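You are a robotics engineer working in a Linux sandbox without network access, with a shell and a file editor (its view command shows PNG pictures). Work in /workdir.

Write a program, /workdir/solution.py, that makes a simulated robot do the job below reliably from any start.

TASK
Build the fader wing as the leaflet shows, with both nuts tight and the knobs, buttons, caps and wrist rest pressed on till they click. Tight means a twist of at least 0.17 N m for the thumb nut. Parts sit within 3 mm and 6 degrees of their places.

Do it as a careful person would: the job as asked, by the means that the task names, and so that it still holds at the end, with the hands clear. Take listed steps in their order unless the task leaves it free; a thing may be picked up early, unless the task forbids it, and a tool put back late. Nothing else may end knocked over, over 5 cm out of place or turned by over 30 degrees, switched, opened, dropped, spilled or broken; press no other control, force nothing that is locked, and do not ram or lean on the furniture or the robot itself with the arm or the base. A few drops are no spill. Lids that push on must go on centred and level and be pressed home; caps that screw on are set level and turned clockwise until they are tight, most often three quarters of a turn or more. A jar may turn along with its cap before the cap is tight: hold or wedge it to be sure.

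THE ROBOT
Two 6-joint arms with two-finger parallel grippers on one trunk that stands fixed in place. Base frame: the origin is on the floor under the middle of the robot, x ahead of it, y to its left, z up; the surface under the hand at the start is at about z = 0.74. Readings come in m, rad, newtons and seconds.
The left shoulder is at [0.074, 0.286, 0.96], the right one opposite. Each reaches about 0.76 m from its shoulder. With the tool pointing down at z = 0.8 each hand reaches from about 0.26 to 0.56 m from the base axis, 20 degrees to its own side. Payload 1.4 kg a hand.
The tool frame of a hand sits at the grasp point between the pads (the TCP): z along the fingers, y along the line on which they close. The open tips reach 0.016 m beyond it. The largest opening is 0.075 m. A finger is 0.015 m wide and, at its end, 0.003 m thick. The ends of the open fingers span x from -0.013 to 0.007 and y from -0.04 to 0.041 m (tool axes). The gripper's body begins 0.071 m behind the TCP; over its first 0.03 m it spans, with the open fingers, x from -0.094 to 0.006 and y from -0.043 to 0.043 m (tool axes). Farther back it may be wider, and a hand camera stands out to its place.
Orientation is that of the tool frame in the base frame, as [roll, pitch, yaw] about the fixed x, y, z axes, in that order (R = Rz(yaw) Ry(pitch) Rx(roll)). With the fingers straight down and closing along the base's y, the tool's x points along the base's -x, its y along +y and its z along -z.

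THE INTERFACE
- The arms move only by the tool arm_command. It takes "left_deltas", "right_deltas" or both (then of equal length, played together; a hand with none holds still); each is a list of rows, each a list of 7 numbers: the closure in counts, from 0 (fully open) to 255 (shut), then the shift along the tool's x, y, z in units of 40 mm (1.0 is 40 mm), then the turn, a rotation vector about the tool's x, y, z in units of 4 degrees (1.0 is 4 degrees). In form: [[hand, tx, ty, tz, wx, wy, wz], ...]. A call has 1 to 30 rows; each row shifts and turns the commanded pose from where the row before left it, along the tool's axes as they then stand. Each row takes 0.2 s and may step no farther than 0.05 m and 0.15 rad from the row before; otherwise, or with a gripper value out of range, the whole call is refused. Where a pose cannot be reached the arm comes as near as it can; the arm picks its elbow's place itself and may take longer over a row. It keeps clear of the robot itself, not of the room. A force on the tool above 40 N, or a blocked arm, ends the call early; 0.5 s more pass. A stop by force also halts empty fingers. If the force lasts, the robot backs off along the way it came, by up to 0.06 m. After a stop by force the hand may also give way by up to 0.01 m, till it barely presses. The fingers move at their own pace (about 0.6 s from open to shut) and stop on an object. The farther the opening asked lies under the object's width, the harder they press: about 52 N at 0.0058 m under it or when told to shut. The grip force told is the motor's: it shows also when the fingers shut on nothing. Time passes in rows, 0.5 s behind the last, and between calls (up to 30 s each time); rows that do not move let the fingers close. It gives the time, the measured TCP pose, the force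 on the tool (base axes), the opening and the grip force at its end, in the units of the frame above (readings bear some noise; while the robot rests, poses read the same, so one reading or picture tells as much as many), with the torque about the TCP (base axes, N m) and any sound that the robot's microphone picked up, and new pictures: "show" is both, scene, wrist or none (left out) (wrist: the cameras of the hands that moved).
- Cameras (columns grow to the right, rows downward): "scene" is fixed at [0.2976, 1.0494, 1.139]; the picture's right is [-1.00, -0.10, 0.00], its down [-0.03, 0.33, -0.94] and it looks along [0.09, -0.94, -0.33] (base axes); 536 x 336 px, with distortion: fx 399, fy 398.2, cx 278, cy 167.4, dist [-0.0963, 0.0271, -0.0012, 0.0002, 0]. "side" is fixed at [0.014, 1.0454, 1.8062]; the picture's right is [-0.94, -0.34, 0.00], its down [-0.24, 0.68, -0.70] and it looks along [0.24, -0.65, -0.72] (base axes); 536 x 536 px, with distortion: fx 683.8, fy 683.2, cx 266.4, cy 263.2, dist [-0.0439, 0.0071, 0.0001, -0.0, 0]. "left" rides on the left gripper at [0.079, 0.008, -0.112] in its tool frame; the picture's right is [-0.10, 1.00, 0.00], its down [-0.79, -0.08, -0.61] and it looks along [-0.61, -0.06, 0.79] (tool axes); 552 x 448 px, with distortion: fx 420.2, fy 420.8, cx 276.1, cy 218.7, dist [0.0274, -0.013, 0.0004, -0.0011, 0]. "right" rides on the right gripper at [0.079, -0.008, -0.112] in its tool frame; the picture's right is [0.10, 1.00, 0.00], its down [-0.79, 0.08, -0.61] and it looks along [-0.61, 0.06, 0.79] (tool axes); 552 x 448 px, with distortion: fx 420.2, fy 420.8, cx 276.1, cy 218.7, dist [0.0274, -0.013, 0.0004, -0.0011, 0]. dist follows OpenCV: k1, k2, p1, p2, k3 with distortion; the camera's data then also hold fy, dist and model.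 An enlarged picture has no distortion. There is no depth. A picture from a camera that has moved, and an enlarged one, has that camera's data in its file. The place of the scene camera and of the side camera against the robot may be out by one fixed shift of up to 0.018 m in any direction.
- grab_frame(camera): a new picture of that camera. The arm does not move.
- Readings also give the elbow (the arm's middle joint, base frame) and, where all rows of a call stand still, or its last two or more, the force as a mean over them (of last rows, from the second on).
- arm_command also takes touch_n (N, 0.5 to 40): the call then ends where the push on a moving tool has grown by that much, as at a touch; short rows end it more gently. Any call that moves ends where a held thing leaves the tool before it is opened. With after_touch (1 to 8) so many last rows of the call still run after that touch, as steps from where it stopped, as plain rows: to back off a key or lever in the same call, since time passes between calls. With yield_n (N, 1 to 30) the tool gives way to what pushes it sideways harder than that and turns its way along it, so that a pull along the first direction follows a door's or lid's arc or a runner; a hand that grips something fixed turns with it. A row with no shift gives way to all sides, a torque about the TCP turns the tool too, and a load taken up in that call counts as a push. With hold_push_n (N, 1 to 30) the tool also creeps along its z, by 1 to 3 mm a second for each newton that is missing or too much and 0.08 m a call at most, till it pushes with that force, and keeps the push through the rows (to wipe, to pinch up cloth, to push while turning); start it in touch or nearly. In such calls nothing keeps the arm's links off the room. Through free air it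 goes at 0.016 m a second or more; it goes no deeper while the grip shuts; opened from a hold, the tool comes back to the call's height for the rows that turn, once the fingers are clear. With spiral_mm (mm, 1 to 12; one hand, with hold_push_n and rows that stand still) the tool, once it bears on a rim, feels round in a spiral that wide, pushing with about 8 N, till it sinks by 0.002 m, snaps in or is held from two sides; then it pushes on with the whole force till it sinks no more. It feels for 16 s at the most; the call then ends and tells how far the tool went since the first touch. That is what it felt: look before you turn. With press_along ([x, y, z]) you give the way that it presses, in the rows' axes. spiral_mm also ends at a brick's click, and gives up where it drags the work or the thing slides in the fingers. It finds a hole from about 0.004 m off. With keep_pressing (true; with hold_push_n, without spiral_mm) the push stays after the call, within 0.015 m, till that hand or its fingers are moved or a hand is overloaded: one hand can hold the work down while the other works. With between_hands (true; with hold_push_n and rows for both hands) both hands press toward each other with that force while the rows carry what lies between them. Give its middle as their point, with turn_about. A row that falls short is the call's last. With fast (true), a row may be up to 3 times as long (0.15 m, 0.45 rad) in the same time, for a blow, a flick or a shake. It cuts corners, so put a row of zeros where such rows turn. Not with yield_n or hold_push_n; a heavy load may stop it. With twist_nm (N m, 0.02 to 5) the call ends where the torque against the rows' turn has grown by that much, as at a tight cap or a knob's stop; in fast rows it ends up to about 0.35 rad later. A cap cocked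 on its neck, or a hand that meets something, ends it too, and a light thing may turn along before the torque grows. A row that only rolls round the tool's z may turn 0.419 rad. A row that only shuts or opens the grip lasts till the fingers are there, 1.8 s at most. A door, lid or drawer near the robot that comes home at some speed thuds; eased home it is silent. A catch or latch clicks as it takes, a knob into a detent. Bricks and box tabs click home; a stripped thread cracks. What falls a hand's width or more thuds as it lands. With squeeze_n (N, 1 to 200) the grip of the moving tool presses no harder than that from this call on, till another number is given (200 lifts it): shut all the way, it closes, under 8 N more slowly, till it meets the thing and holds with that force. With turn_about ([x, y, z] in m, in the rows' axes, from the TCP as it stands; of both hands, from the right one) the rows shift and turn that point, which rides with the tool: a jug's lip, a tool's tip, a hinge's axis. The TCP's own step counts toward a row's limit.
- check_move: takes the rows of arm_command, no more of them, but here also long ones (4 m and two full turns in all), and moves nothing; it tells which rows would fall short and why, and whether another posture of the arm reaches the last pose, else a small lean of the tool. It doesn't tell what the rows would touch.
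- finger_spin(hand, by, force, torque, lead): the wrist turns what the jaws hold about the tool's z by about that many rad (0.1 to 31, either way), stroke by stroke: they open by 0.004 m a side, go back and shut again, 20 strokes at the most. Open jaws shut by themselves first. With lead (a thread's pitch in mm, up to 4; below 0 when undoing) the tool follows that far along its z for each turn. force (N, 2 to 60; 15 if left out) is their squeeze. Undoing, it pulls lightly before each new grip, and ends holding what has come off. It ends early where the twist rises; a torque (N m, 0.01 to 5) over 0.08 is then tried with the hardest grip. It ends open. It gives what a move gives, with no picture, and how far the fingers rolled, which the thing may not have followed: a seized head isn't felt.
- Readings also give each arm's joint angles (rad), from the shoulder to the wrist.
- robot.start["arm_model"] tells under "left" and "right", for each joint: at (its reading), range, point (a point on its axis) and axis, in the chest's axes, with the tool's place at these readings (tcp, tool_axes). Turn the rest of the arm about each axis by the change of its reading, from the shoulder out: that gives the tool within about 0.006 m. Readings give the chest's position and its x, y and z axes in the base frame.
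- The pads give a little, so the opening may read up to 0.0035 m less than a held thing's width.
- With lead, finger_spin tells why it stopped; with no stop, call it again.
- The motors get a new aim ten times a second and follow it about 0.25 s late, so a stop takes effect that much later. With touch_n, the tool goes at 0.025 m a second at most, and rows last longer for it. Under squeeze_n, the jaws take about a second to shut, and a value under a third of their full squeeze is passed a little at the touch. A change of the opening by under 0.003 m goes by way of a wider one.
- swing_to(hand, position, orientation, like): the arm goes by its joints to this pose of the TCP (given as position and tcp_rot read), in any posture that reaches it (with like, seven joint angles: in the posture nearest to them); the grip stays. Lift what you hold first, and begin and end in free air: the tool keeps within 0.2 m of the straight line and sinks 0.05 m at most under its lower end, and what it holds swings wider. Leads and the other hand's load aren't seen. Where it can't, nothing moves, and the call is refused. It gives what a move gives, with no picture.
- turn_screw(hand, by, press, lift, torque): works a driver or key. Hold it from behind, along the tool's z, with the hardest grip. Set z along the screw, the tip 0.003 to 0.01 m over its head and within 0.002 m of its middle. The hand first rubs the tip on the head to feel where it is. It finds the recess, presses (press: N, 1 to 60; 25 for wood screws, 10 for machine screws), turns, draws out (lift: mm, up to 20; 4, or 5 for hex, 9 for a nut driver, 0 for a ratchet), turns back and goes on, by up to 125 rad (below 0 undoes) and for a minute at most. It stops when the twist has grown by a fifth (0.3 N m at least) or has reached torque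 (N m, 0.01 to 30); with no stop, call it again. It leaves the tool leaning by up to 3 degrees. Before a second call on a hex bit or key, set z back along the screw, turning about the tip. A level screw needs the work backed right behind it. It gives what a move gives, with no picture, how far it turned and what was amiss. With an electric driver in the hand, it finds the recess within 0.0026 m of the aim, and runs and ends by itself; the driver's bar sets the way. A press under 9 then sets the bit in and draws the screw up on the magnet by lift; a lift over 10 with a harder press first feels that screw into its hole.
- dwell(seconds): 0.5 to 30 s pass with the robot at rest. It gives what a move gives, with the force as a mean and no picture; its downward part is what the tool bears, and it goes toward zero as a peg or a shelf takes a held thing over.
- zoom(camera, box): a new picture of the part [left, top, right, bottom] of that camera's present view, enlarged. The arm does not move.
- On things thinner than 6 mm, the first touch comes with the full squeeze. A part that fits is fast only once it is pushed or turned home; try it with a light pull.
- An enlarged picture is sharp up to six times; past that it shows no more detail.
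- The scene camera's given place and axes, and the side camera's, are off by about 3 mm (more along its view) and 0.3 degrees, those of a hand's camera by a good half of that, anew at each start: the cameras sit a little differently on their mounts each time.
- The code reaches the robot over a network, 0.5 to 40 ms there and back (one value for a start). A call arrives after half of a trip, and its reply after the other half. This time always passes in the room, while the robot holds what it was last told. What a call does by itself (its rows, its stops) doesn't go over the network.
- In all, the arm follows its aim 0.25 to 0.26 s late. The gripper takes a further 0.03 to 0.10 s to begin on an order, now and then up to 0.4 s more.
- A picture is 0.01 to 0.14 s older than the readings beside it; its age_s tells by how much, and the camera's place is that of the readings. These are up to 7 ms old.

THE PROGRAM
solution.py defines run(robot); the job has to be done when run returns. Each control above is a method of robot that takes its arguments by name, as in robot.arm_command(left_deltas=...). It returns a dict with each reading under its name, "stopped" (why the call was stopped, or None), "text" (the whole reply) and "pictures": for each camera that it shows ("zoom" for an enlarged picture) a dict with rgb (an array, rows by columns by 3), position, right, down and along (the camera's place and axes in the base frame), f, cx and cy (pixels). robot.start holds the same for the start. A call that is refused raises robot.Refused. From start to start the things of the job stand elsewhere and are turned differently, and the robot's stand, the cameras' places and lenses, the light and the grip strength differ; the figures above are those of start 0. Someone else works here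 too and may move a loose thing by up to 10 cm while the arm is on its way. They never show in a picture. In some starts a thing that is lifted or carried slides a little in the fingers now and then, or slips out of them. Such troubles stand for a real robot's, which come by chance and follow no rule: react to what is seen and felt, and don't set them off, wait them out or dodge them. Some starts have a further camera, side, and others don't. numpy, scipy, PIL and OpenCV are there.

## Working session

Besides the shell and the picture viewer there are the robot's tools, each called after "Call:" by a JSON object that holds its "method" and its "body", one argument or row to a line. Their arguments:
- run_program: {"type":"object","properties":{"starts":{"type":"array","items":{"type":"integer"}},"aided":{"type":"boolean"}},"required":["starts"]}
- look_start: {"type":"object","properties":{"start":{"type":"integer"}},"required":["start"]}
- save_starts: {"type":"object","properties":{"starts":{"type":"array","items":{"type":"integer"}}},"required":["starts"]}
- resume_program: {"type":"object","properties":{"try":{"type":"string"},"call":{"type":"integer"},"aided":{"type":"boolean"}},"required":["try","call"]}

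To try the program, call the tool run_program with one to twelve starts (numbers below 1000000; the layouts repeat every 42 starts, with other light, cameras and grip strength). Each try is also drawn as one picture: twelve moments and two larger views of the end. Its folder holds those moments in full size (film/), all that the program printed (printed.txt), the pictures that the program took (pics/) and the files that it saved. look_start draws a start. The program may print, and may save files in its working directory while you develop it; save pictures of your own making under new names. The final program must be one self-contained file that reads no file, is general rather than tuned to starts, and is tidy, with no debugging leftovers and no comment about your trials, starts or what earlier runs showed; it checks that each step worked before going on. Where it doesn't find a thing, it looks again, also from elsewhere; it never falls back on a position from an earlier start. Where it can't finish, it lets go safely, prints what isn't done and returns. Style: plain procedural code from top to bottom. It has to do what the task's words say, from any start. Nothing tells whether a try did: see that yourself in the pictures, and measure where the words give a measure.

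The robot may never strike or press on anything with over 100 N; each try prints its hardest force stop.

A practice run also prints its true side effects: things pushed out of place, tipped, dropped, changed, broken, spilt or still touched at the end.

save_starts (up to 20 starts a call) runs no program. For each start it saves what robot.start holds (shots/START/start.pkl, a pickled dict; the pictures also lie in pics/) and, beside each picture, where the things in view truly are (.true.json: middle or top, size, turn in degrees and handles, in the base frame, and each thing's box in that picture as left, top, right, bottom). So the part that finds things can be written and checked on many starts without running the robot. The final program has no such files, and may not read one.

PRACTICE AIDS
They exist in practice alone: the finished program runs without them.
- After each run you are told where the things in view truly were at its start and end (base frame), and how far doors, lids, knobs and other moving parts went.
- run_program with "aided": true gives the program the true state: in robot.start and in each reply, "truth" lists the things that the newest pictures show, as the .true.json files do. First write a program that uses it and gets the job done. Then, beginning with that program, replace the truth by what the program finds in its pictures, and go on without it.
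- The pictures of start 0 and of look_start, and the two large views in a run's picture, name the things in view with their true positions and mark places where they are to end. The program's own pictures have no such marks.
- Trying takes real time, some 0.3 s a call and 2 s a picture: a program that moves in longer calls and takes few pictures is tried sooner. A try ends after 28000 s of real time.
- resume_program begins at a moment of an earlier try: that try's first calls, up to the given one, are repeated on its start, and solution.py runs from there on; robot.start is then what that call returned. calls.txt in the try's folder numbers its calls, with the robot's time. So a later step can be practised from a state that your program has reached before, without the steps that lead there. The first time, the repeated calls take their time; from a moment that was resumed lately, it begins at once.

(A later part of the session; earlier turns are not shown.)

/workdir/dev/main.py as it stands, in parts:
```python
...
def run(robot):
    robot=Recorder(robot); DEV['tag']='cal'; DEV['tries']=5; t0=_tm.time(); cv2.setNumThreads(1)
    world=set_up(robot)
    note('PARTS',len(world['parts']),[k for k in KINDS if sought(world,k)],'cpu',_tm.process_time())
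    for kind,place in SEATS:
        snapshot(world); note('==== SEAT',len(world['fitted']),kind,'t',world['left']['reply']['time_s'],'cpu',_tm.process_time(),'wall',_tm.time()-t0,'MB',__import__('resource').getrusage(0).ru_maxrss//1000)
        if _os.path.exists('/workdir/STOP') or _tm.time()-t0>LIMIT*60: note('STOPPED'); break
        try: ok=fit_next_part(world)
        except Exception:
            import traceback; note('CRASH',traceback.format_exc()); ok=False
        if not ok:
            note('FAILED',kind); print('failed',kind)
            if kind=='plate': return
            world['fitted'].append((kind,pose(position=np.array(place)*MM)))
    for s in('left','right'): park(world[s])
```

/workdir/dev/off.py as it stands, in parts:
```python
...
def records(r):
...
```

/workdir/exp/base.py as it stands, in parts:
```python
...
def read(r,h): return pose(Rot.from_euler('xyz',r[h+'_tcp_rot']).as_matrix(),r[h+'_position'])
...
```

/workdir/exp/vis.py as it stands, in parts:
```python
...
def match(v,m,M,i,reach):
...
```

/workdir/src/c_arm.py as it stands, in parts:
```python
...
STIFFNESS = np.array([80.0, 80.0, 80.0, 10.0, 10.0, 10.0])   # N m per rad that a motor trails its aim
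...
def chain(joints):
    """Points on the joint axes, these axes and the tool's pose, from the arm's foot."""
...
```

Call:
{"method": "run_program", "body": {
  "starts": [0,2,4,5,6,11]
}}

```text
start 0: the program ran to its end; ended at 2687 s after 1770 calls; force stops 3, the hardest at 40 N; side effects: none; picture: runs/020_start0/film.png
truly, at the start (base frame, m): fader wing chassis middle [0.39, 0.18, 0.775], turned -90.0 degrees; face plate middle [0.425, 0.45, 0.758], turned -90.0 degrees; motor fader middle [0.475, 0.005, 0.768], turned -88.0 degrees; motor fader middle [0.465, -0.279, 0.759], turned 71.0 degrees; motor fader middle [0.579, -0.201, 0.759], turned -175.0 degrees; motor fader middle [0.474, -0.147, 0.768], turned 93.0 degrees; wrist rest middle [0.238, 0.448, 0.759], turned 88.0 degrees; fader cap middle [0.203, -0.089, 0.747], turned 30.0 degrees; mute button middle [0.377, -0.288, 0.746], turned 91.0 degrees; green knob middle [0.542, 0.066, 0.758], turned 139.0 degrees; fader cap middle [0.486, -0.195, 0.756], turned -175.0 degrees; mute button middle [0.204, 0.151, 0.746], turned 92.0 degrees; red knob middle [0.199, -0.188, 0.749], turned 101.0 degrees; fader cap middle [0.375, -0.105, 0.756], turned -82.0 degrees; mute button middle [0.535, -0.057, 0.755], turned 6.0 degrees; blue knob middle [0.204, 0.043, 0.749], turned 126.0 degrees
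truly, at the end (base frame, m): fader wing chassis middle [0.39, 0.18, 0.775], turned -90.0 degrees; face plate middle [0.404, 0.18, 0.791], turned -90.0 degrees; motor fader middle [0.36, 0.234, 0.778], turned -90.0 degrees; motor fader middle [0.36, 0.198, 0.778], turned -90.0 degrees; motor fader middle [0.307, 0.017, 0.768], turned -90.0 degrees; motor fader middle [0.36, 0.162, 0.778], turned -90.0 degrees; wrist rest middle [0.279, 0.18, 0.78], turned -90.0 degrees; fader cap middle [0.344, 0.162, 0.794], turned -89.0 degrees; mute button middle [0.453, 0.162, 0.792], turned -90.0 degrees; green knob middle [0.489, 0.162, 0.795], turned 150.0 degrees; fader cap middle [0.285, -0.015, 0.755], turned -98.0 degrees; mute button middle [0.206, 0.145, 0.746], turned 88.0 degrees; red knob middle [0.489, 0.234, 0.795], turned 142.0 degrees; fader cap middle [0.344, 0.198, 0.794], turned -90.0 degrees; mute button middle [0.535, -0.057, 0.755], turned 6.0 degrees; blue knob middle [0.489, 0.126, 0.795], turned 27.0 degrees
failed fader
failed nut
failed nut
failed button
failed button
failed cap

start 2: the program ran to its end; ended at 2791 s after 2204 calls; force stops 0; side effects: none; picture: runs/020_start2/film.png
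truly, at the start (base frame, m): fader wing chassis middle [0.39, 0.18, 0.775], turned -90.0 degrees; face plate middle [0.424, 0.45, 0.758], turned -90.0 degrees; motor fader middle [0.475, 0.005, 0.768], turned -88.0 degrees; motor fader middle [0.579, -0.121, 0.748], turned 175.0 degrees; motor fader middle [0.475, -0.105, 0.768], turned -89.0 degrees; motor fader middle [0.261, -0.268, 0.763], turned -13.0 degrees; wrist rest middle [0.271, 0.45, 0.759], turned -90.0 degrees; fader cap middle [0.201, -0.067, 0.747], turned -60.0 degrees; mute button middle [0.214, -0.154, 0.746], turned 139.0 degrees; green knob middle [0.199, 0.157, 0.749], turned -146.0 degrees; fader cap middle [0.392, -0.267, 0.747], turned 75.0 degrees; mute button middle [0.2, 0.034, 0.746], turned -74.0 degrees; red knob middle [0.466, -0.149, 0.758], turned 105.0 degrees; fader cap middle [0.472, -0.272, 0.747], turned -123.0 degrees; mute button middle [0.272, -0.182, 0.755], turned -177.0 degrees; blue knob middle [0.206, -0.115, 0.749], turned 149.0 degrees
truly, at the end (base frame, m): fader wing chassis middle [0.39, 0.18, 0.775], turned -90.0 degrees; face plate middle [0.426, 0.45, 0.758], turned -90.0 degrees; motor fader middle [0.36, 0.234, 0.778], turned -90.0 degrees; motor fader middle [0.579, -0.121, 0.748], turned 175.0 degrees; motor fader middle [0.36, 0.162, 0.778], turned -90.0 degrees; motor fader middle [0.311, 0.017, 0.768], turned -89.0 degrees; wrist rest middle [0.271, 0.45, 0.759], turned -90.0 degrees; fader cap middle [0.201, -0.067, 0.747], turned -60.0 degrees; mute button middle [0.214, -0.154, 0.746], turned 139.0 degrees; green knob middle [0.199, 0.157, 0.749], turned -146.0 degrees; fader cap middle [0.392, -0.267, 0.747], turned 75.0 degrees; mute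 button middle [0.2, 0.034, 0.746], turned -74.0 degrees; red knob middle [0.466, -0.149, 0.758], turned 105.0 degrees; fader cap middle [0.472, -0.272, 0.747], turned -123.0 degrees; mute button middle [0.272, -0.182, 0.755], turned -177.0 degrees; blue knob middle [0.206, -0.115, 0.749], turned 149.0 degrees
failed fader
failed fader
failed plate

start 4: the program ran to its end; ended at 3126 s after 1830 calls; force stops 4, the hardest at 40 N; side effects: none; picture: runs/020_start4/film.png
truly, at the start (base frame, m): fader wing chassis middle [0.44, 0.18, 0.775], turned -90.0 degrees; face plate middle [0.475, 0.45, 0.758], turned -90.0 degrees; motor fader middle [0.525, 0.005, 0.768], turned -88.0 degrees; motor fader middle [0.525, -0.05, 0.768], turned -93.0 degrees; motor fader middle [0.525, -0.105, 0.768], turned -89.0 degrees; motor fader middle [0.4, -0.276, 0.759], turned 96.0 degrees; wrist rest middle [0.321, 0.45, 0.759], turned -90.0 degrees; fader cap middle [0.346, -0.157, 0.756], turned -11.0 degrees; mute button middle [0.638, -0.089, 0.746], turned -33.0 degrees; green knob middle [0.26, 0.321, 0.748], turned -103.0 degrees; fader cap middle [0.341, -0.194, 0.756], turned 70.0 degrees; mute button middle [0.248, -0.224, 0.746], turned 42.0 degrees; red knob middle [0.261, 0.105, 0.749], turned -65.0 degrees; fader cap middle [0.448, -0.235, 0.747], turned 106.0 degrees; mute button middle [0.387, -0.171, 0.755], turned -66.0 degrees; blue knob middle [0.25, -0.145, 0.749], turned 12.0 degrees
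truly, at the end (base frame, m): fader wing chassis middle [0.44, 0.18, 0.775], turned -90.0 degrees; face plate middle [0.454, 0.181, 0.791], turned -90.0 degrees; motor fader middle [0.41, 0.235, 0.778], turned -90.0 degrees; motor fader middle [0.41, 0.199, 0.778], turned -90.0 degrees; motor fader middle [0.41, 0.162, 0.778], turned -90.0 degrees; motor fader middle [0.41, 0.127, 0.778], turned -90.0 degrees; wrist rest middle [0.321, 0.45, 0.759], turned -90.0 degrees; fader cap middle [0.346, -0.157, 0.756], turned -11.0 degrees; mute button middle [0.503, 0.126, 0.792], turned 90.0 degrees; green knob middle [0.242, 0.272, 0.748], turned -103.0 degrees; fader cap middle [0.341, -0.194, 0.756], turned 70.0 degrees; mute button middle [0.503, 0.198, 0.792], turned 90.0 degrees; red knob middle [0.539, 0.234, 0.795], turned 35.0 degrees; fader cap middle [0.448, -0.235, 0.747], turned 106.0 degrees; mute button middle [0.503, 0.234, 0.792], turned 0.0 degrees; blue knob middle [0.539, 0.126, 0.795], turned 130.0 degrees
failed nut
failed nut
failed yellow knob
failed green knob

start 5: the program ran to its end; ended at 2849 s after 2193 calls; force stops 0; side effects: none; picture: runs/020_start5/film.png
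truly, at the start (base frame, m): fader wing chassis middle [0.44, 0.28, 0.775], turned -90.0 degrees; face plate middle [0.474, 0.55, 0.758], turned -90.0 degrees; motor fader middle [0.525, 0.105, 0.768], turned -88.0 degrees; motor fader middle [0.525, 0.05, 0.768], turned -93.0 degrees; motor fader middle [0.362, -0.069, 0.768], turned -112.0 degrees; motor fader middle [0.257, -0.098, 0.759], turned 9.0 degrees; wrist rest middle [0.291, 0.596, 0.759], turned 91.0 degrees; fader cap middle [0.612, 0.02, 0.747], turned -166.0 degrees; mute button middle [0.373, 0.105, 0.755], turned -84.0 degrees; green knob middle [0.492, -0.171, 0.749], turned -75.0 degrees; fader cap middle [0.363, -0.177, 0.747], turned 90.0 degrees; mute button middle [0.251, 0.263, 0.746], turned 155.0 degrees; red knob middle [0.588, -0.036, 0.758], turned 123.0 degrees; fader cap middle [0.488, -0.05, 0.756], turned 174.0 degrees; mute button middle [0.525, -0.086, 0.755], turned 9.0 degrees; blue knob middle [0.371, -0.138, 0.748], turned -175.0 degrees
truly, at the end (base frame, m): fader wing chassis middle [0.44, 0.28, 0.775], turned -90.0 degrees; face plate middle [0.446, 0.494, 0.779], turned -111.0 degrees; motor fader middle [0.41, 0.298, 0.778], turned -90.0 degrees; motor fader middle [0.41, 0.262, 0.778], turned -90.0 degrees; motor fader middle [0.409, 0.335, 0.778], turned -90.0 degrees; motor fader middle [0.41, 0.226, 0.778], turned -90.0 degrees; wrist rest middle [0.291, 0.596, 0.759], turned 91.0 degrees; fader cap middle [0.612, 0.02, 0.747], turned -166.0 degrees; mute button middle [0.373, 0.105, 0.755], turned -84.0 degrees; green knob middle [0.492, -0.171, 0.749], turned -75.0 degrees; fader cap middle [0.363, -0.177, 0.747], turned 90.0 degrees; mute button middle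 [0.251, 0.263, 0.746], turned 155.0 degrees; red knob middle [0.588, -0.036, 0.758], turned 123.0 degrees; fader cap middle [0.488, -0.05, 0.756], turned 174.0 degrees; mute button middle [0.525, -0.086, 0.755], turned 9.0 degrees; blue knob middle [0.371, -0.138, 0.748], turned -175.0 degrees
failed plate

start 6: the program ran to its end; ended at 3067 s after 1931 calls; force stops 0; side effects: none; picture: runs/020_start6/film.png
truly, at the start (base frame, m): fader wing chassis middle [0.44, 0.28, 0.775], turned -90.0 degrees; face plate middle [0.474, 0.55, 0.758], turned -90.0 degrees; motor fader middle [0.525, 0.105, 0.768], turned -88.0 degrees; motor fader middle [0.525, 0.05, 0.768], turned -93.0 degrees; motor fader middle [0.525, -0.142, 0.764], turned 54.0 degrees; motor fader middle [0.525, -0.06, 0.768], turned -92.0 degrees; wrist rest middle [0.264, 0.576, 0.755], turned -88.0 degrees; fader cap middle [0.269, 0.068, 0.747], turned -2.0 degrees; mute button middle [0.262, 0.137, 0.746], turned -170.0 degrees; green knob middle [0.318, -0.098, 0.758], turned -176.0 degrees; fader cap middle [0.27, -0.089, 0.752], turned -121.0 degrees; mute button middle [0.688, -0.014, 0.746], turned 120.0 degrees; red knob middle [0.586, -0.003, 0.758], turned -92.0 degrees; fader cap middle [0.406, -0.161, 0.747], turned -96.0 degrees; mute button middle [0.267, 0.285, 0.748], turned 115.0 degrees; blue knob middle [0.271, -0.177, 0.749], turned -97.0 degrees
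truly, at the end (base frame, m): fader wing chassis middle [0.44, 0.28, 0.775], turned -90.0 degrees; face plate middle [0.454, 0.28, 0.791], turned -90.0 degrees; motor fader middle [0.409, 0.334, 0.778], turned -90.0 degrees; motor fader middle [0.409, 0.298, 0.778], turned -90.0 degrees; motor fader middle [0.41, 0.262, 0.778], turned -90.0 degrees; motor fader middle [0.003, 0.168, 0.054], turned -64.0 degrees; wrist rest middle [0.266, 0.576, 0.75], turned -90.0 degrees; fader cap middle [0.269, 0.068, 0.747], turned -2.0 degrees; mute button middle [0.503, 0.298, 0.792], turned -89.0 degrees; green knob middle [0.318, -0.098, 0.758], turned -176.0 degrees; fader cap middle [0.268, -0.089, 0.752], turned -121.0 degrees; mute button middle [0.688, -0.014, 0.746], turned 120.0 degrees; red knob middle [0.586, -0.003, 0.758], turned -92.0 degrees; fader cap middle [0.406, -0.161, 0.747], turned -96.0 degrees; mute button middle [0.267, 0.285, 0.748], turned 115.0 degrees; blue knob middle [0.271, -0.177, 0.749], turned -97.0 degrees
solution.py:477: RuntimeWarning: invalid value encountered in cast
  cv2.fillConvexPoly(mask, cv2.convexHull(project(view, carry(frame, solid * MM)).astype(np.int32)), 1)
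failed fader
failed nut
failed nut

start 11: the program ran to its end; ended at 3612 s after 2300 calls; force stops 5, the hardest at 40 N; side effects: none; picture: runs/020_start11/film.png
truly, at the start (base frame, m): fader wing chassis middle [0.44, 0.18, 0.775], turned -90.0 degrees; face plate middle [0.475, 0.45, 0.758], turned -90.0 degrees; motor fader middle [0.525, 0.005, 0.768], turned -88.0 degrees; motor fader middle [0.525, -0.05, 0.768], turned -93.0 degrees; motor fader middle [0.525, -0.105, 0.768], turned -89.0 degrees; motor fader middle [0.622, -0.173, 0.765], turned -104.0 degrees; wrist rest middle [0.321, 0.45, 0.759], turned -90.0 degrees; fader cap middle [0.509, -0.199, 0.756], turned -2.0 degrees; mute button middle [0.523, -0.288, 0.746], turned -54.0 degrees; green knob middle [0.462, -0.252, 0.749], turned 15.0 degrees; fader cap middle [0.262, -0.031, 0.746], turned 134.0 degrees; mute button middle [0.348, -0.299, 0.746], turned 128.0 degrees; red knob middle [0.423, -0.239, 0.748], turned 175.0 degrees; fader cap middle [0.253, -0.214, 0.747], turned 83.0 degrees; mute button middle [0.618, -0.116, 0.748], turned 58.0 degrees; blue knob middle [0.584, -0.24, 0.748], turned -2.0 degrees
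truly, at the end (base frame, m): fader wing chassis middle [0.44, 0.18, 0.775], turned -90.0 degrees; face plate middle [0.454, 0.18, 0.791], turned -90.0 degrees; motor fader middle [0.411, 0.234, 0.778], turned -90.0 degrees; motor fader middle [0.41, 0.198, 0.778], turned -90.0 degrees; motor fader middle [0.41, 0.162, 0.778], turned -90.0 degrees; motor fader middle [0.41, 0.126, 0.778], turned -90.0 degrees; wrist rest middle [0.322, 0.18, 0.785], turned 90.0 degrees; fader cap middle [0.3, 0.008, 0.756], turned -57.0 degrees; mute button middle [0.503, 0.234, 0.792], turned 0.0 degrees; green knob middle [0.539, 0.162, 0.795], turned 47.0 degrees; fader cap middle [0.262, -0.031, 0.746], turned 134.0 degrees; mute button middle [0.307, -0.012, 0.755], turned -132.0 degrees; red knob middle [0.539, 0.234, 0.795], turned -3.0 degrees; fader cap middle [0.394, 0.126, 0.794], turned -90.0 degrees; mute button middle [0.618, -0.116, 0.748], turned 58.0 degrees; blue knob middle [0.372, -0.011, 0.758], turned -10.0 degrees
failed nut
failed nut
failed button
failed button
failed button
failed blue knob
failed cap
failed cap
failed wrist rest
```

```bash
cd /workdir; for k in 0 2 4 5 6 11; do echo "--- $k"; grep -E "PARTS|SEAT|FAILED|CRASH|STOPPED" runs/020_start$k/log.txt | sed -E 's/==== SEAT //; s/\.[0-9]+//g; s/ cpu [0-9]+ wall [0-9]+ MB [0-9]+//' | tr '\n' ';' | cut -c1-900; echo; grep SEAT runs/020_start$k/log.txt | tail -1; done
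```

```text
--- 0
[154] PARTS 20 [] cpu 37;[154] 0 fader t 331;[184] 1 fader t 385;[250] 2 fader t 491;[313] 3 fader t 593;[598] FAILED fader;[598] 4 plate t 959;[1019] 5 nut t 1489;[1104] FAILED nut;[1104] 6 nut t 1624;[1175] FAILED nut;[1175] 7 button t 1733;[1194] FAILED button;[1194] 8 button t 1759;[1229] 9 button t 1812;[1387] 10 button t 2021;[1404] FAILED button;[1404] 11 red knob t 2052;[1438] 12 yellow knob t 2122;[1527] 13 green knob t 2277;[1556] 14 blue knob t 2319;[1584] 15 cap t 2363;[1611] 16 cap t 2405;[1641] 17 cap t 2452;[1667] 18 cap t 2492;[1733] FAILED cap;[1733] 19 wrist rest t 2622;

[1733] ==== SEAT 19 wrist rest t 2622.500 cpu 104.862 wall 2295.856 MB 216
--- 2
[175] PARTS 20 ['nut'] cpu 45;[175] 0 fader t 245;[354] 1 fader t 546;[842] FAILED fader;[842] 2 fader t 1145;[1458] 3 fader t 1862;[2113] FAILED fader;[2113] 4 plate t 2646;[2204] FAILED plate;

[2113] ==== SEAT 4 plate t 2646.600 cpu 75.006 wall 2583.628 MB 182
--- 4
[181] PARTS 20 ['green knob'] cpu 48;[181] 0 fader t 350;[277] 1 fader t 496;[303] 2 fader t 540;[352] 3 fader t 621;[398] 4 plate t 700;[489] 5 nut t 828;[722] FAILED nut;[722] 6 nut t 1280;[980] FAILED nut;[980] 7 button t 1821;[1039] 8 button t 1899;[1072] 9 button t 1952;[1212] 10 button t 2138;[1347] 11 red knob t 2325;[1474] 12 yellow knob t 2478;[1585] FAILED yellow knob;[1585] 13 green knob t 2642;[1727] FAILED green knob;[1727] 14 blue knob t 2968;[1828] 15 cap t 3118;[1828] STOPPED;

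[1828] ==== SEAT 15 cap t 3118.300 cpu 136.689 wall 3087.959 MB 198
--- 5
[150] PARTS 20 ['blue knob'] cpu 31;[150] 0 fader t 246;[688] 1 fader t 958;[1298] 2 fader t 1691;[1674] 3 fader t 2128;[1728] 4 plate t 2219;[2193] FAILED plate;

[1728] ==== SEAT 4 plate t 2219.600 cpu 59.409 wall 2698.294 MB 179
--- 6
[154] PARTS 20 [] cpu 44;[154] 0 fader t 286;[198] 1 fader t 362;[222] 2 fader t 398;[632] 3 fader t 1158;[671] FAILED fader;[671] 4 plate t 1221;[873] 5 nut t 1489;[1096] FAILED nut;[1096] 6 nut t 1929;[1351] FAILED nut;[1351] 7 button t 2379;[1589] 8 button t 2657;[1929] 9 button t 3059;[1929] STOPPED;

[1929] ==== SEAT 9 button t 3059.200 cpu 163.873 wall 3238.090 MB 184
--- 11
[172] PARTS 20 ['red knob', 'yellow knob', 'blue knob'] cpu 47;[172] 0 fader t 291;[373] 1 fader t 581;[436] 2 fader t 661;[552] 3 fader t 815;[629] 4 plate t 934;[666] 5 nut t 989;[756] FAILED nut;[756] 6 nut t 998;[846] FAILED nut;[846] 7 button t 998;[950] 8 button t 1412;[1035] FAILED button;[1035] 9 button t 1421;[1110] FAILED button;[1110] 10 button t 1669;[1196] FAILED button;[1196] 11 red knob t 1807;[1267] 12 yellow knob t 1927;[1334] 13 green knob t 2038;[1413] 14 blue knob t 2165;[1496] FAILED blue knob;[1496] 15 cap t 2306;[1572] FAILED cap;[1572] 16 cap t 2460;[1648] FAILED cap;[1648] 17 cap t 2542;[1722] 18 cap t 2698;[1804] 19 wrist rest t 2830;[2299] FAILED wrist rest;

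[1804] ==== SEAT 19 wrist rest t 2830.500 cpu 163.085 wall 2439.013 MB 229
```

```bash
cd /workdir && cat > tools/seat.sh <<'EOF'
#!/bin/bash
# seat.sh RUN SEATNO [width] [all]
f=$(ls -d /workdir/runs/$1)/log.txt
awk -v s=$2 '/==== SEAT/{on=($4==s)} on' $f | { if [ -z "$4" ]; then grep -v '^    \.\.'; else cat; fi; } | sed -E 's/ +/ /g; s/\[ /[/g; s/([0-9]\.[0-9]{2})[0-9]/\1/g' | cut -c1-${3:-130}
EOF
chmod +x tools/seat.sh; tools/seat.sh 020_start0 0; tools/seat.sh 020_start0 3
```

```text
[154] ==== SEAT 0 fader t 331.50 cpu 37.64 wall 236.40 MB 181
[154] MOVE fader left seat_goals 0.58 [485.9 8.9 749. ] z [0.4 0. -0.9]
[159] locate fader 0.95 [2. 0.1 -0.7 -0.1 0.2 -1.7] sag 0.66 tilt 0
[166] grip 1.58 opening 33.40 width 15.20 15.40
[169] chassis 0.81 [0.1 0.4 0.1 0.2 1.4 -0. ]
[170] held 0.90 [1.1 -0.7 -0.3 3.2 6.1 5.3] width 15.20
[173] chassis 0.80 [0.3 -0.7 0.3 -0. -0.5 -1.8]
[178] dipped 1.00 [0.3 -0.6 1.9 16.2 6.8 1.2]
[180] lowered [0.8 -0.6 0.6 7. -2.6 -3.7] mouth 5.50 
[184] chassis 0.84 [-0.9 -0.3 -0.2 0.7 -0.9 0.5]
[184] inspect 0.91 [0.1 -0.2 -0.2 4.2 -8.4 0.2]
[313] ==== SEAT 3 fader t 593.60 cpu 42.14 wall 471.40 MB 181
[313] MOVE fader right board_goals 1.56 [592.8 -199.8 740. ] z [-0. 0.1 -1. ]
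[318] locate fader 0.51 [-5.3 -5.9 -0.2 0. -0.3 8.2] sag 0.18 tilt 0
[321] !! arm_command {'stopped': 'stopped in row 3 (right hand): the force on the tool passed its limit at 40 N (the readings are 
[325] grip 1.19 opening 33.40 width 15.20 15.40
[327] held 0.82 [-5.2 1.7 0.2 -7.6 17.9 1.1] width 15.20
[327] aside 0.61 [318.5 2.8 749. ] tilt 0
[330] held 0.78 [-0.2 0. 0.1 0.5 -2.1 -0.1] width 15.20
[345] MOVE fader left seat_goals 0.02 [318.5 2.8 749. ] z [0. -0. -1.]
[351] locate fader 0.96 [2.3 0. -0.3 0.1 0. -19.1] sag 0.30 tilt 0
[362] grip 4.84 opening 33.40 width 33.30 15.40
[364] MOVE fader left seat_goals 0.18 [320.9 2.9 749. ] z [0.2 -0.1 -1. ]
[367] locate fader 0.99 [0.3 -0.1 -0.3 -0.1 -0. -2.2] sag 0.27 tilt 0
[371] grip 0.91 opening 33.40 width 15.20 15.40
[374] chassis 0.89 [-0.2 1.7 0.2 0.4 -0.2 4.2]
[375] held 0.87 [-2. -0.8 -1.9 -2. 2.3 4.1] width 15.20
[389] chassis 0.86 [-0.1 -0.6 -0.5 -1.6 2.6 0.2]
[402] dipped 3.92 [2. -6. 11. 4.6 83.4 -1. ]
[404] lowered [3. -4.3 7. -18.4 3.2 9.7] mouth 5.50 
[407] chassis 0.89 [0.3 0.9 0.2 1.2 -1.5 -0.1]
[408] held 0.90 [0. -0. -0. 3.4 -2.1 -0.4] width 15.20
[422] chassis 0.87 [0. -0.4 -0.1 -1.8 2.1 1.3]
[433] dipped 6.14 [5. -8.4 12.1 20.2 104.1 -4.5]
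[435] lowered [2.4 -5.7 6.9 -21.5 5.4 7.1] mouth 5.50 
[438] chassis 0.89 [0.4 0.6 0.2 1.7 -2.3 -1. ]
[439] held 0.87 [0. 0. -0.1 0.3 -0.7 0.4] width 15.20
[453] chassis 0.86 [-0.4 -0.6 -0.3 -0.7 1.8 0.3]
[466] dipped 2.17 [1. -0.9 4.9 30.6 85.3 2.3]
[468] lowered [-1.7 -1.3 6. -6.2 19.3 5.9] mouth 5.50 
[471] chassis 0.89 [0.1 -0. 0.3 0.9 -2.3 -1.3]
[472] held 0.85 [0. -0.1 -0. 3.5 0.5 -0.5] width 15.20
[486] chassis 0.85 [0. 0. -0.3 -1.9 2.5 2.2]
[497] dipped 5.03 [4.2 -6.6 11.9 25.5 102.3 -2.9]
[499] lowered [1.4 -5.3 7.2 -22.3 10.5 4. ] mouth 5.50 
[502] chassis 0.89 [-0.1 -0. 0.2 1.5 -2.2 -3. ]
[503] held 0.84 [-0. 0. 0. -1.3 -3. 0.2] width 15.20
[511] chassis 0.87 [0.1 0. -0.3 -0.9 2.2 2.8]
[523] dipped 5.51 [5.1 -7.2 12.6 23.4 104.4 -0.7]
[525] lowered [3.3 -4.9 7.3 -21.5 4.5 6. ] mouth 5.50 
[528] chassis 0.89 [0.3 0.5 0.3 1.1 -2.2 -0.5]
[529] held 0.82 [0. -0. -0. 0.7 2.9 -0.1] width 15.20
[543] chassis 0.86 [-0.6 -1.2 -0.2 -1.6 0.7 -1.2]
[547] dipped 4.77 [6.6 -7.3 11.5 27.8 95.2 0.9]
[549] lowered [2.6 -4.9 6.8 -17. 3.3 -1.3] mouth 5.50 
[552] held 0.86 [-0.1 0.1 -0. -4.8 -3.9 1.4] width 15.20
[552] aside 0.19 [321. 23.5 749. ] tilt 0
[554] held 0.88 [0.1 -0. -0.2 0.7 2.1 -1.3] width 15.20
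[566] MOVE fader left seat_goals 0.04 [321. 23.5 749. ] z [-0. -0. -1.]
[569] locate fader 0.85 [-0.9 -6.4 -0.2 -0.1 -0. 15.7] sag 0.17 tilt 0
[580] grip 5.80 opening 33.40 width 32.90 15.40
[582] MOVE fader left seat_goals 0.19 [320.1 17.1 749. ] z [-0.2 -0. -1. ]
[585] locate fader 0.99 [-0.9 0.6 -0.6 0.1 0. 0.9] sag 0.60 tilt 0
[596] grip 7.84 opening 33.40 width 32.90 15.40
[598] FAILED fader
```

```bash
cd /workdir && cat > tools/calls.sh <<'EOF'
#!/bin/bash
# calls.sh RUN from to [width]
awk -v a=$2 -v b=$3 '{match($0,/\[[0-9]+\]/); n=substr($0,RSTART+1,RLENGTH-2)+0; if(n>=a&&n<=b)print}' /workdir/runs/$1/log.txt | sed -E 's/^ +\.\. //; s/ +/ /g; s/\[ /[/g; s/-0\. /0 /g; s/\. / /g; s/\.\]/]/g; s/([0-9]\.[0-9]{2})[0-9]/\1/g' | cut -c1-${4:-130}
EOF
chmod +x tools/calls.sh; tools/calls.sh 020_start0 351 362;  tools/calls.sh 020_start0 375 402
```

```text
[351] board 0.00 [0 0 0]
[351] locate fader 0.96 [2.3 0 -0.3 0.1 0 -19.1] sag 0.30 tilt 0
[351] board 0.00 [0 0 0]
[353] line_up [0.7 3 -7 -3.8] [12 -6.5]
[354] nudge [0 18.6 0 6.9 -13.8 0 ] [1.3 15.8 -11.3 19.4 0.9 0.4] [1.7 1.1 1.7 1.9 2.1 1.1]
[354] line_up [1.6 1.4 -3.9 -5.2] [-4.4 -23.1]
[355] nudge [0 9.9 0 0 -11.1 0 ] [-0.5 2.9 -21.5 13.8 2.7 -0.7] [1.7 1.4 1.7 2.1 2.4 1.1]
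[355] line_up [0.6 3.5 -7.3 -5.3] [0.8 -21.9]
[356] nudge [0 19.5 0 8.2 -15.1 0 ] [0 16.8 -20.5 22.2 0.8 -0.1] [1.7 1.5 1.7 1.6 2.7 1.1]
[356] line_up [0.9 3.4 -5.6 -5.8] [-12 -35]
[357] nudge [0 15.1 0 7.2 -15.7 0 ] [-0.2 9.9 -16.7 18.9 2.1 0.6] [1.7 1.7 1.7 1.3 3 1.1]
[357] line_up [1.5 3.4 -5.8 -5.3] [-19.3 -44.7]
[358] nudge [0 15.2 0 5.6 -18.2 0 ] [-1.3 15.3 -16.2 18.2 0.5 0 ] [1.7 1.7 1.7 1 3.2 1.1]
[358] line_up [2.2 3.4 -3.8 -4.4] [-31.4 -56.7]
[359] nudge [0 9.6 0 4.3 -20 0 ] [0.7 5.7 -17.1 11.6 -1.6 0.1] [1.7 1.9 1.7 0.8 3.2 1.1]
[359] line_up [0.7 4.2 -5.1 -5 ] [-32.6 -55.7]
[360] nudge [0 14.2 0 9.8 -18.7 0 ] [0.1 21.7 -21.9 22.6 2.7 -0.9] [1.7 1.6 1.7 0.8 3.2 1.1]
[360] line_up [1.1 4.4 -2 -6.6] [-46.9 -72.8]
[361] nudge [0 5.7 0 9.3 -20 0 ] [0.7 2.9 -22.6 17.3 -1.5 0.5] [1.7 1.7 1.7 0.8 3.2 1.1]
[361] line_up [-0.2 5.1 -5.7 -6.6] [-46.2 -70.2]
[362] nudge [0 16.4 0 14.3 -17.9 0 ] [-0.2 20.1 -18.2 22.2 -1.9 -0.7] [1.7 1.6 1.7 0.8 3.2 1.1]
[362] line_up [0.4 4.2 -2.4 -7.5] [-64.9 -85.1]
[362] grip 4.84 opening 33.40 width 33.30 15.40
[375] held 0.87 [-2 -0.8 -1.9 -2 2.3 4.1] width 15.20
[376] line_up [2.4 0.6 -3 -1.3] [9.3 -6.6]
[377] nudge [0 9 0 -6.7 -7.9 0 ] [-1.2 14.3 -5.4 3.4 0.4 -1.5] [1.7 1.1 1.7 2.4 3.2 1.1]
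[377] line_up [1.9 1.4 0.7 -1.7] [4.2 -17.5]
[378] nudge [0 0 0 -3.8 -10.3 0 ] [-0.6 -0.6 -2.3 0 -1.8 -1.9] [1.7 2 1.7 2.7 3.2 1.1]
[378] line_up [1.3 1.7 0.1 -3.2] [4.2 -14.2]
[379] nudge [0 0 0 -1.3 -9.8 0 ] [2.9 0.4 -2.3 -0.9 -1.7 -1.1] [1.7 2 1.7 2.7 3.2 1.1]
[379] line_up [-0.2 1 -0.3 -7.4] [4.3 -10.9]
[380] nudge [0 0 0 2 -2.4 8 ] [0.2 0.9 -6.6 13.4 3.8 3 ] [1.7 2 1.7 0.8 3.2 3.2]
[380] line_up [1.5 0.8 -1.3 -4.2] [3.5 -19.3]
[381] nudge [0 0 0 -3.6 -5.9 5.2] [-0.7 -0.6 -3.1 0.6 -0.6 -0.3] [1.7 2 1.7 3 3.2 3.2]
[381] line_up [0.8 1.3 -2.1 -3.8] [4.4 -16.4]
[382] nudge [0 6.1 0 -0.8 -6.7 0 ] [1.8 0.6 -0.4 0.1 -0.1 -1.2] [1.7 1.3 1.7 3.1 3.2 1.1]
[382] line_up [0.4 0.8 -2 -6.8] [4.4 -16.5]
[383] nudge [0 5.9 0 0 -3 7.4] [-0.8 4.8 -2.3 2.4 0.8 5.5] [1.7 1.4 1.7 3.1 3.2 3.2]
[383] line_up [0.6 1 -0.8 -0.5] [1.8 -21.1]
[384] nudge [0 0 0 0 -5.4 0 ] [-1.8 -2.4 -5.9 6.3 -1.5 -1.7] [1.7 2 1.7 3.1 3.2 1.1]
[384] line_up [0.6 1.4 -2.8 -0.6] [1.7 -18.7]
[385] nudge [0 8.2 0 0 -7.5 0 ] [0.8 9.2 -3.1 2.2 1.3 -0.3] [1.7 1.3 1.7 3.1 3.2 1.1]
[385] line_up [0.3 1.6 -0.4 -1.6] [-0.9 -26.4]
[386] nudge [0 0 0 1.7 -7 0 ] [-0.7 0.5 -6.1 9.8 0.1 -0.6] [1.7 2 1.7 0.8 3.2 1.1]
[386] line_up [1.1 1.5 -1.4 -1.6] [-2.7 -30.2]
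[387] nudge [0 4 0 -1 -8.4 0 ] [4 0.1 -4.1 -0.9 5.5 -0.6] [1.7 1.5 1.7 3.1 3.2 1.1]
[387] line_up [-0.4 1.9 -2.3 -5.3] [4.6 -28.5]
[388] nudge [0 6.5 0 4.2 -6 6.3] [-4 6.4 -2.2 9.3 -1.1 1.4] [1.7 1.5 1.7 0.8 3.2 3.2]
[389] chassis 0.86 [-0.1 -0.6 -0.5 -1.6 2.6 0.2]
[389] line_up [1.8 1.3 -1.1 -0.2] [-4.5 -37.1]
[390] nudge [0 0 0 -3.6 -9.8 0 ] [0.6 -1 -1.2 -1.2 1.3 -2.7] [1.7 2 1.7 3.2 3.2 1.1]
[390] line_up [1.2 1.8 -1.7 -3.2] [-1.3 -34.7]
[391] nudge [0 4.8 0 -1.1 -9.9 4.7] [2.4 3.1 -7.8 4.5 6.4 1.9] [1.7 1.6 1.7 3.2 3.2 3.2]
[391] line_up [0.4 2.6 -2.3 -2.8] [4.1 -37.6]
[392] nudge [0 6.4 0 2.9 -11.4 4.5] [-0.3 4.4 -6.3 10.2 6.8 -0.2] [1.7 1.7 1.7 0.8 3.2 3.2]
[392] line_up [1.8 3.4 -2.1 -1.8] [6.2 -47.9]
[393] nudge [0 5.8 0 0 -18.6 4.4] [-2.5 4.9 -2.8 3 -7.2 3 ] [1.7 1.8 1.7 3.2 3.2 3.2]
[393] line_up [1.5 2.9 -1 2.4] [-3 -49]
[394] nudge [0 0 0 0 -16.5 0 ] [2.5 -0.5 -5.9 6.7 4.2 -1.8] [1.7 2 1.7 3.2 3.2 1.1]
[394] line_up [1.5 2.9 -2.4 -1.2] [0.9 -51.4]
[395] nudge [0 6.6 0 0 -15.9 3.4] [-2.6 6.7 -6.1 4.3 -2.9 2.2] [1.7 1.7 1.7 3.2 3.2 3.2]
[395] line_up [1.1 3.5 -1.3 3 ] [-4.4 -54.3]
[396] nudge [0 0 0 2.8 -18.1 0 ] [0.4 1.3 -3.4 9.8 -1.2 0.2] [1.7 2 1.7 0.8 3.2 1.1]
[396] line_up [2.3 2.4 -1.5 2.6] [-9.1 -60.4]
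[397] nudge [0 4.2 0 -3 -16.2 0 ] [3.1 0.7 -2.7 1.5 7.2 -0.5] [1.7 1.9 1.7 3.2 3.2 1.1]
[397] line_up [2.1 2.9 -1.9 0 ] [-2.3 -63.3]
[398] nudge [0 5.3 0 -1.7 -17.3 0 ] [0.2 2 -2.4 1 2.4 1 ] [1.7 2.1 1.7 3.2 3.2 1.1]
[398] line_up [1.9 3.4 -1.8 1.1] [-0.7 -65 ]
[399] nudge [0 4.6 0 0 -19.2 0 ] [-2.8 1.3 -2.9 5.8 -1 -1.7] [1.7 2.2 1.7 3.2 3.2 1.1]
[399] line_up [2.9 3.8 -1.9 2 ] [-3.5 -68.2]
[400] nudge [0 4.9 0 -2.3 -20 0 ] [3.2 3.2 -5.8 2.7 -0.9 1.7] [1.7 2.3 1.7 3.2 3.2 1.1]
[400] line_up [1.4 3.1 -2 0.3] [-4.4 -67.9]
[401] nudge [0 5.5 0 1.1 -16.6 0 ] [-3 1.8 -4 5.5 3.6 -1.6] [1.7 2.5 1.7 0.8 3.2 1.1]
[402] dipped 3.92 [2 -6 11 4.6 83.4 -1 ]
```

```bash
cd /workdir && cat > /tmp/a.py <<'EOF'
exec(open('/workdir/dev/off.py').read())
import matplotlib; matplotlib.use('Agg')
EOF
python -c "import matplotlib" 2>&1 | tail -1
cat > dev/t_aim.py <<'EOF'
exec(open('/workdir/dev/off.py').read())
for run in sys.argv[1:]:
    R=records(run); print(run)
    for e in R:
        if e['kind']=='call' and e['r'].get('stopped') and run.endswith('t0') and e['n']<400: print(e['r']['text'][:600])
    for side in('left','right'):
        rows=[]
        for e in R:
            if e['kind']=='send' and e['side']==side:
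                q=e['after']; P,A,T=chain(q); J=np.c_[np.cross(A,T[:3,3]-P),A]
                tau=J@np.r_[e['reply'][side+'_ft_force'],e['reply'][side+'_moment']]
                rows.append(np.r_[e['n'],(-tau/STIFFNESS-(e['aims'][-1]-q))*1000])
        rows=np.array(rows); n=max(len(rows)//9,1)
        for k in range(0,len(rows),n): print(' ',side[0],int(rows[k,0]),np.median(rows[k:k+n,1:],0).round().astype(int),(1.5*np.median(np.abs(rows[k:k+n,1:]-np.median(rows[k:k+n,1:],0)),0)).round().astype(int))
EOF
python dev/t_aim.py 020_start0 020_start5
```

```text
ModuleNotFoundError: No module named 'matplotlib'
020_start0
time_s: 615.5
left_position: [0.2201, 0.5004, 0.9591]
left_tcp_rot: [3.135, 0.145, -2.219]
left_ft_force: [0.7, -0.5, 0.3]
left_moment: [-0.03, 0.01, 0.02]
left_gripper_width: 0.0703
left_grip_force: 0.1
left_joint angles: [-0.894, -0.024, 0.0, 1.916, 1.105, 1.583, 0.03]
left_elbow: [0.0689, 0.3111, 1.2241]
right_position: [0.5743, -0.1983, 0.7579]
right_tcp_rot: [-3.123, 0.171, -1.454]
right_ft_force: [7.2, 1.7, 3.5]
right_moment: [-0.04, -0.01, 0.03]
right_gripper_width: 0.0329
right_grip_force: 0.1
right_joint angles: [0.223, 1.253, 0.0, 0.714, 1.136, 1.403, -1.459]
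right_elbow: [0.324, -0.
  l 2 [-2  0 -5 -6  3 -4] [ 6 14  9 57 15  7]
  l 369 [  1  -2 -17 -42   9  -8] [ 2  6  6 28  9  4]
  l 516 [  1   0 -18 -29  12  -9] [ 3  6 12 35 12  6]
  l 661 [  1   1  -9 -38  11 -13] [ 3  4  4 23  9  4]
  l 798 [  2   2  -7 -30  10 -12] [ 4  4  6 27 10  6]
  l 938 [  3   1 -13 -40   9  -8] [ 3  6 11 29 11 10]
  l 1097 [  2   1 -31 -11   4   3] [ 3 10 22 46 13  9]
  l 1307 [ 1  1 -2  3  1 -1] [ 3 11  6 39  9  5]
  l 1536 [ 1  0 -2 -8 -2  1] [ 3  8  6 33 11  6]
  l 1768 [ -1  15  13  -3 -13   5] [ 1  3  5 10  1 13]
  r 1 [ 3 -9 -1 41  4  0] [10 38  9 98 14 12]
  r 192 [-2  2 -2 -2  5 -1] [ 4  4  8 45 11  7]
  r 256 [  0   4  -3 -10  -1  -2] [ 3  6  7 31  7  6]
  r 319 [-2  5 -2 -3 -1  0] [ 2  6  7 36  9  5]
  r 1025 [-3  6  4  8 -1  1] [ 3  4  3 12 10  4]
  r 1248 [-3  8  3  6 -1  0] [ 2  6  6 21  9  4]
  r 1278 [-2  4 10  4  3 -3] [ 4  8  2 10 11  4]
  r 1465 [ 2 22 20 59 -8  7] [ 3  7  6 27  9 10]
  r 1681 [ 4 14 18 38 -9  1] [ 4 16  6 31 10  9]
  r 1711 [  2  12   3  22 -32   9] [ 7 22  6 66 15  4]
020_start5
  l 2 [-1  3  4 16 -2  0] [ 4 11  6 27 15  6]
  l 345 [-2 10 10 37 -2 -3] [ 3  7  8 41 12  4]
  l 574 [-3  8 12 38  0 -3] [ 3  9  6 32 11  4]
  l 798 [-4  9 12 30 -2 -4] [ 4 10  7 35 12  5]
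  l 1029 [-5  8  9 22 -1 -4] [ 4  7  8 35 14  6]
  l 1258 [-6  3 -1 -7  0 -5] [ 4  8  7 34 17  5]
  l 1496 [ -5   0  -9 -26  -1  -7] [ 5  6  8 40 15  5]
  l 1765 [ -6   3  -7 -28   1 -10] [ 4  7  9 47 12  8]
  l 1977 [ -6   7  -1 -14   1  -7] [ 4  9  8 42 11  8]
  l 2190 [-11  31  28 133   4  13] [ 7  6  4 10 15 11]
  r 1 [ -1 -22 -17 -24  16  -3] [  5  18   5 169   9   1]
  r 33 [  6 -14   1  41 -11 -10] [  4  11  15 126  23   2]
  r 39 [-1 -1 -3 22 19 -8] [12 15 18 10 27  0]
  r 45 [   4  -23   -6 -118    7  -22] [ 2 14  1 97 10 29]
  r 121 [-11  29  -3  89   5   7] [ 2  1  3 24 25 33]
  r 134 [  8 -17 -18 -88 -39 -19] [ 6  1  5 78 83  7]
  r 141 [ -9  23 -10  68 -19   8] [15 24  4 78 18 18]
  r 147 [  3  25  -9  33  -3 -13] [ 17  12   4 102  53   4]
  r 1677 [ -2  -3 -14  -4 -10  -4] [ 1  3  3 11 17  4]
  r 1681 [ -4  -3  -8 -17 -11  -5] [ 0  9 16 23  5  0]
  r 1687 [  -1  -11  -17 -112    7   14] [ 1 26  7 76 14 11]
  r 1690 [ 6 26  4 48 -6  5] [ 6 11  0 64 12  6]
```

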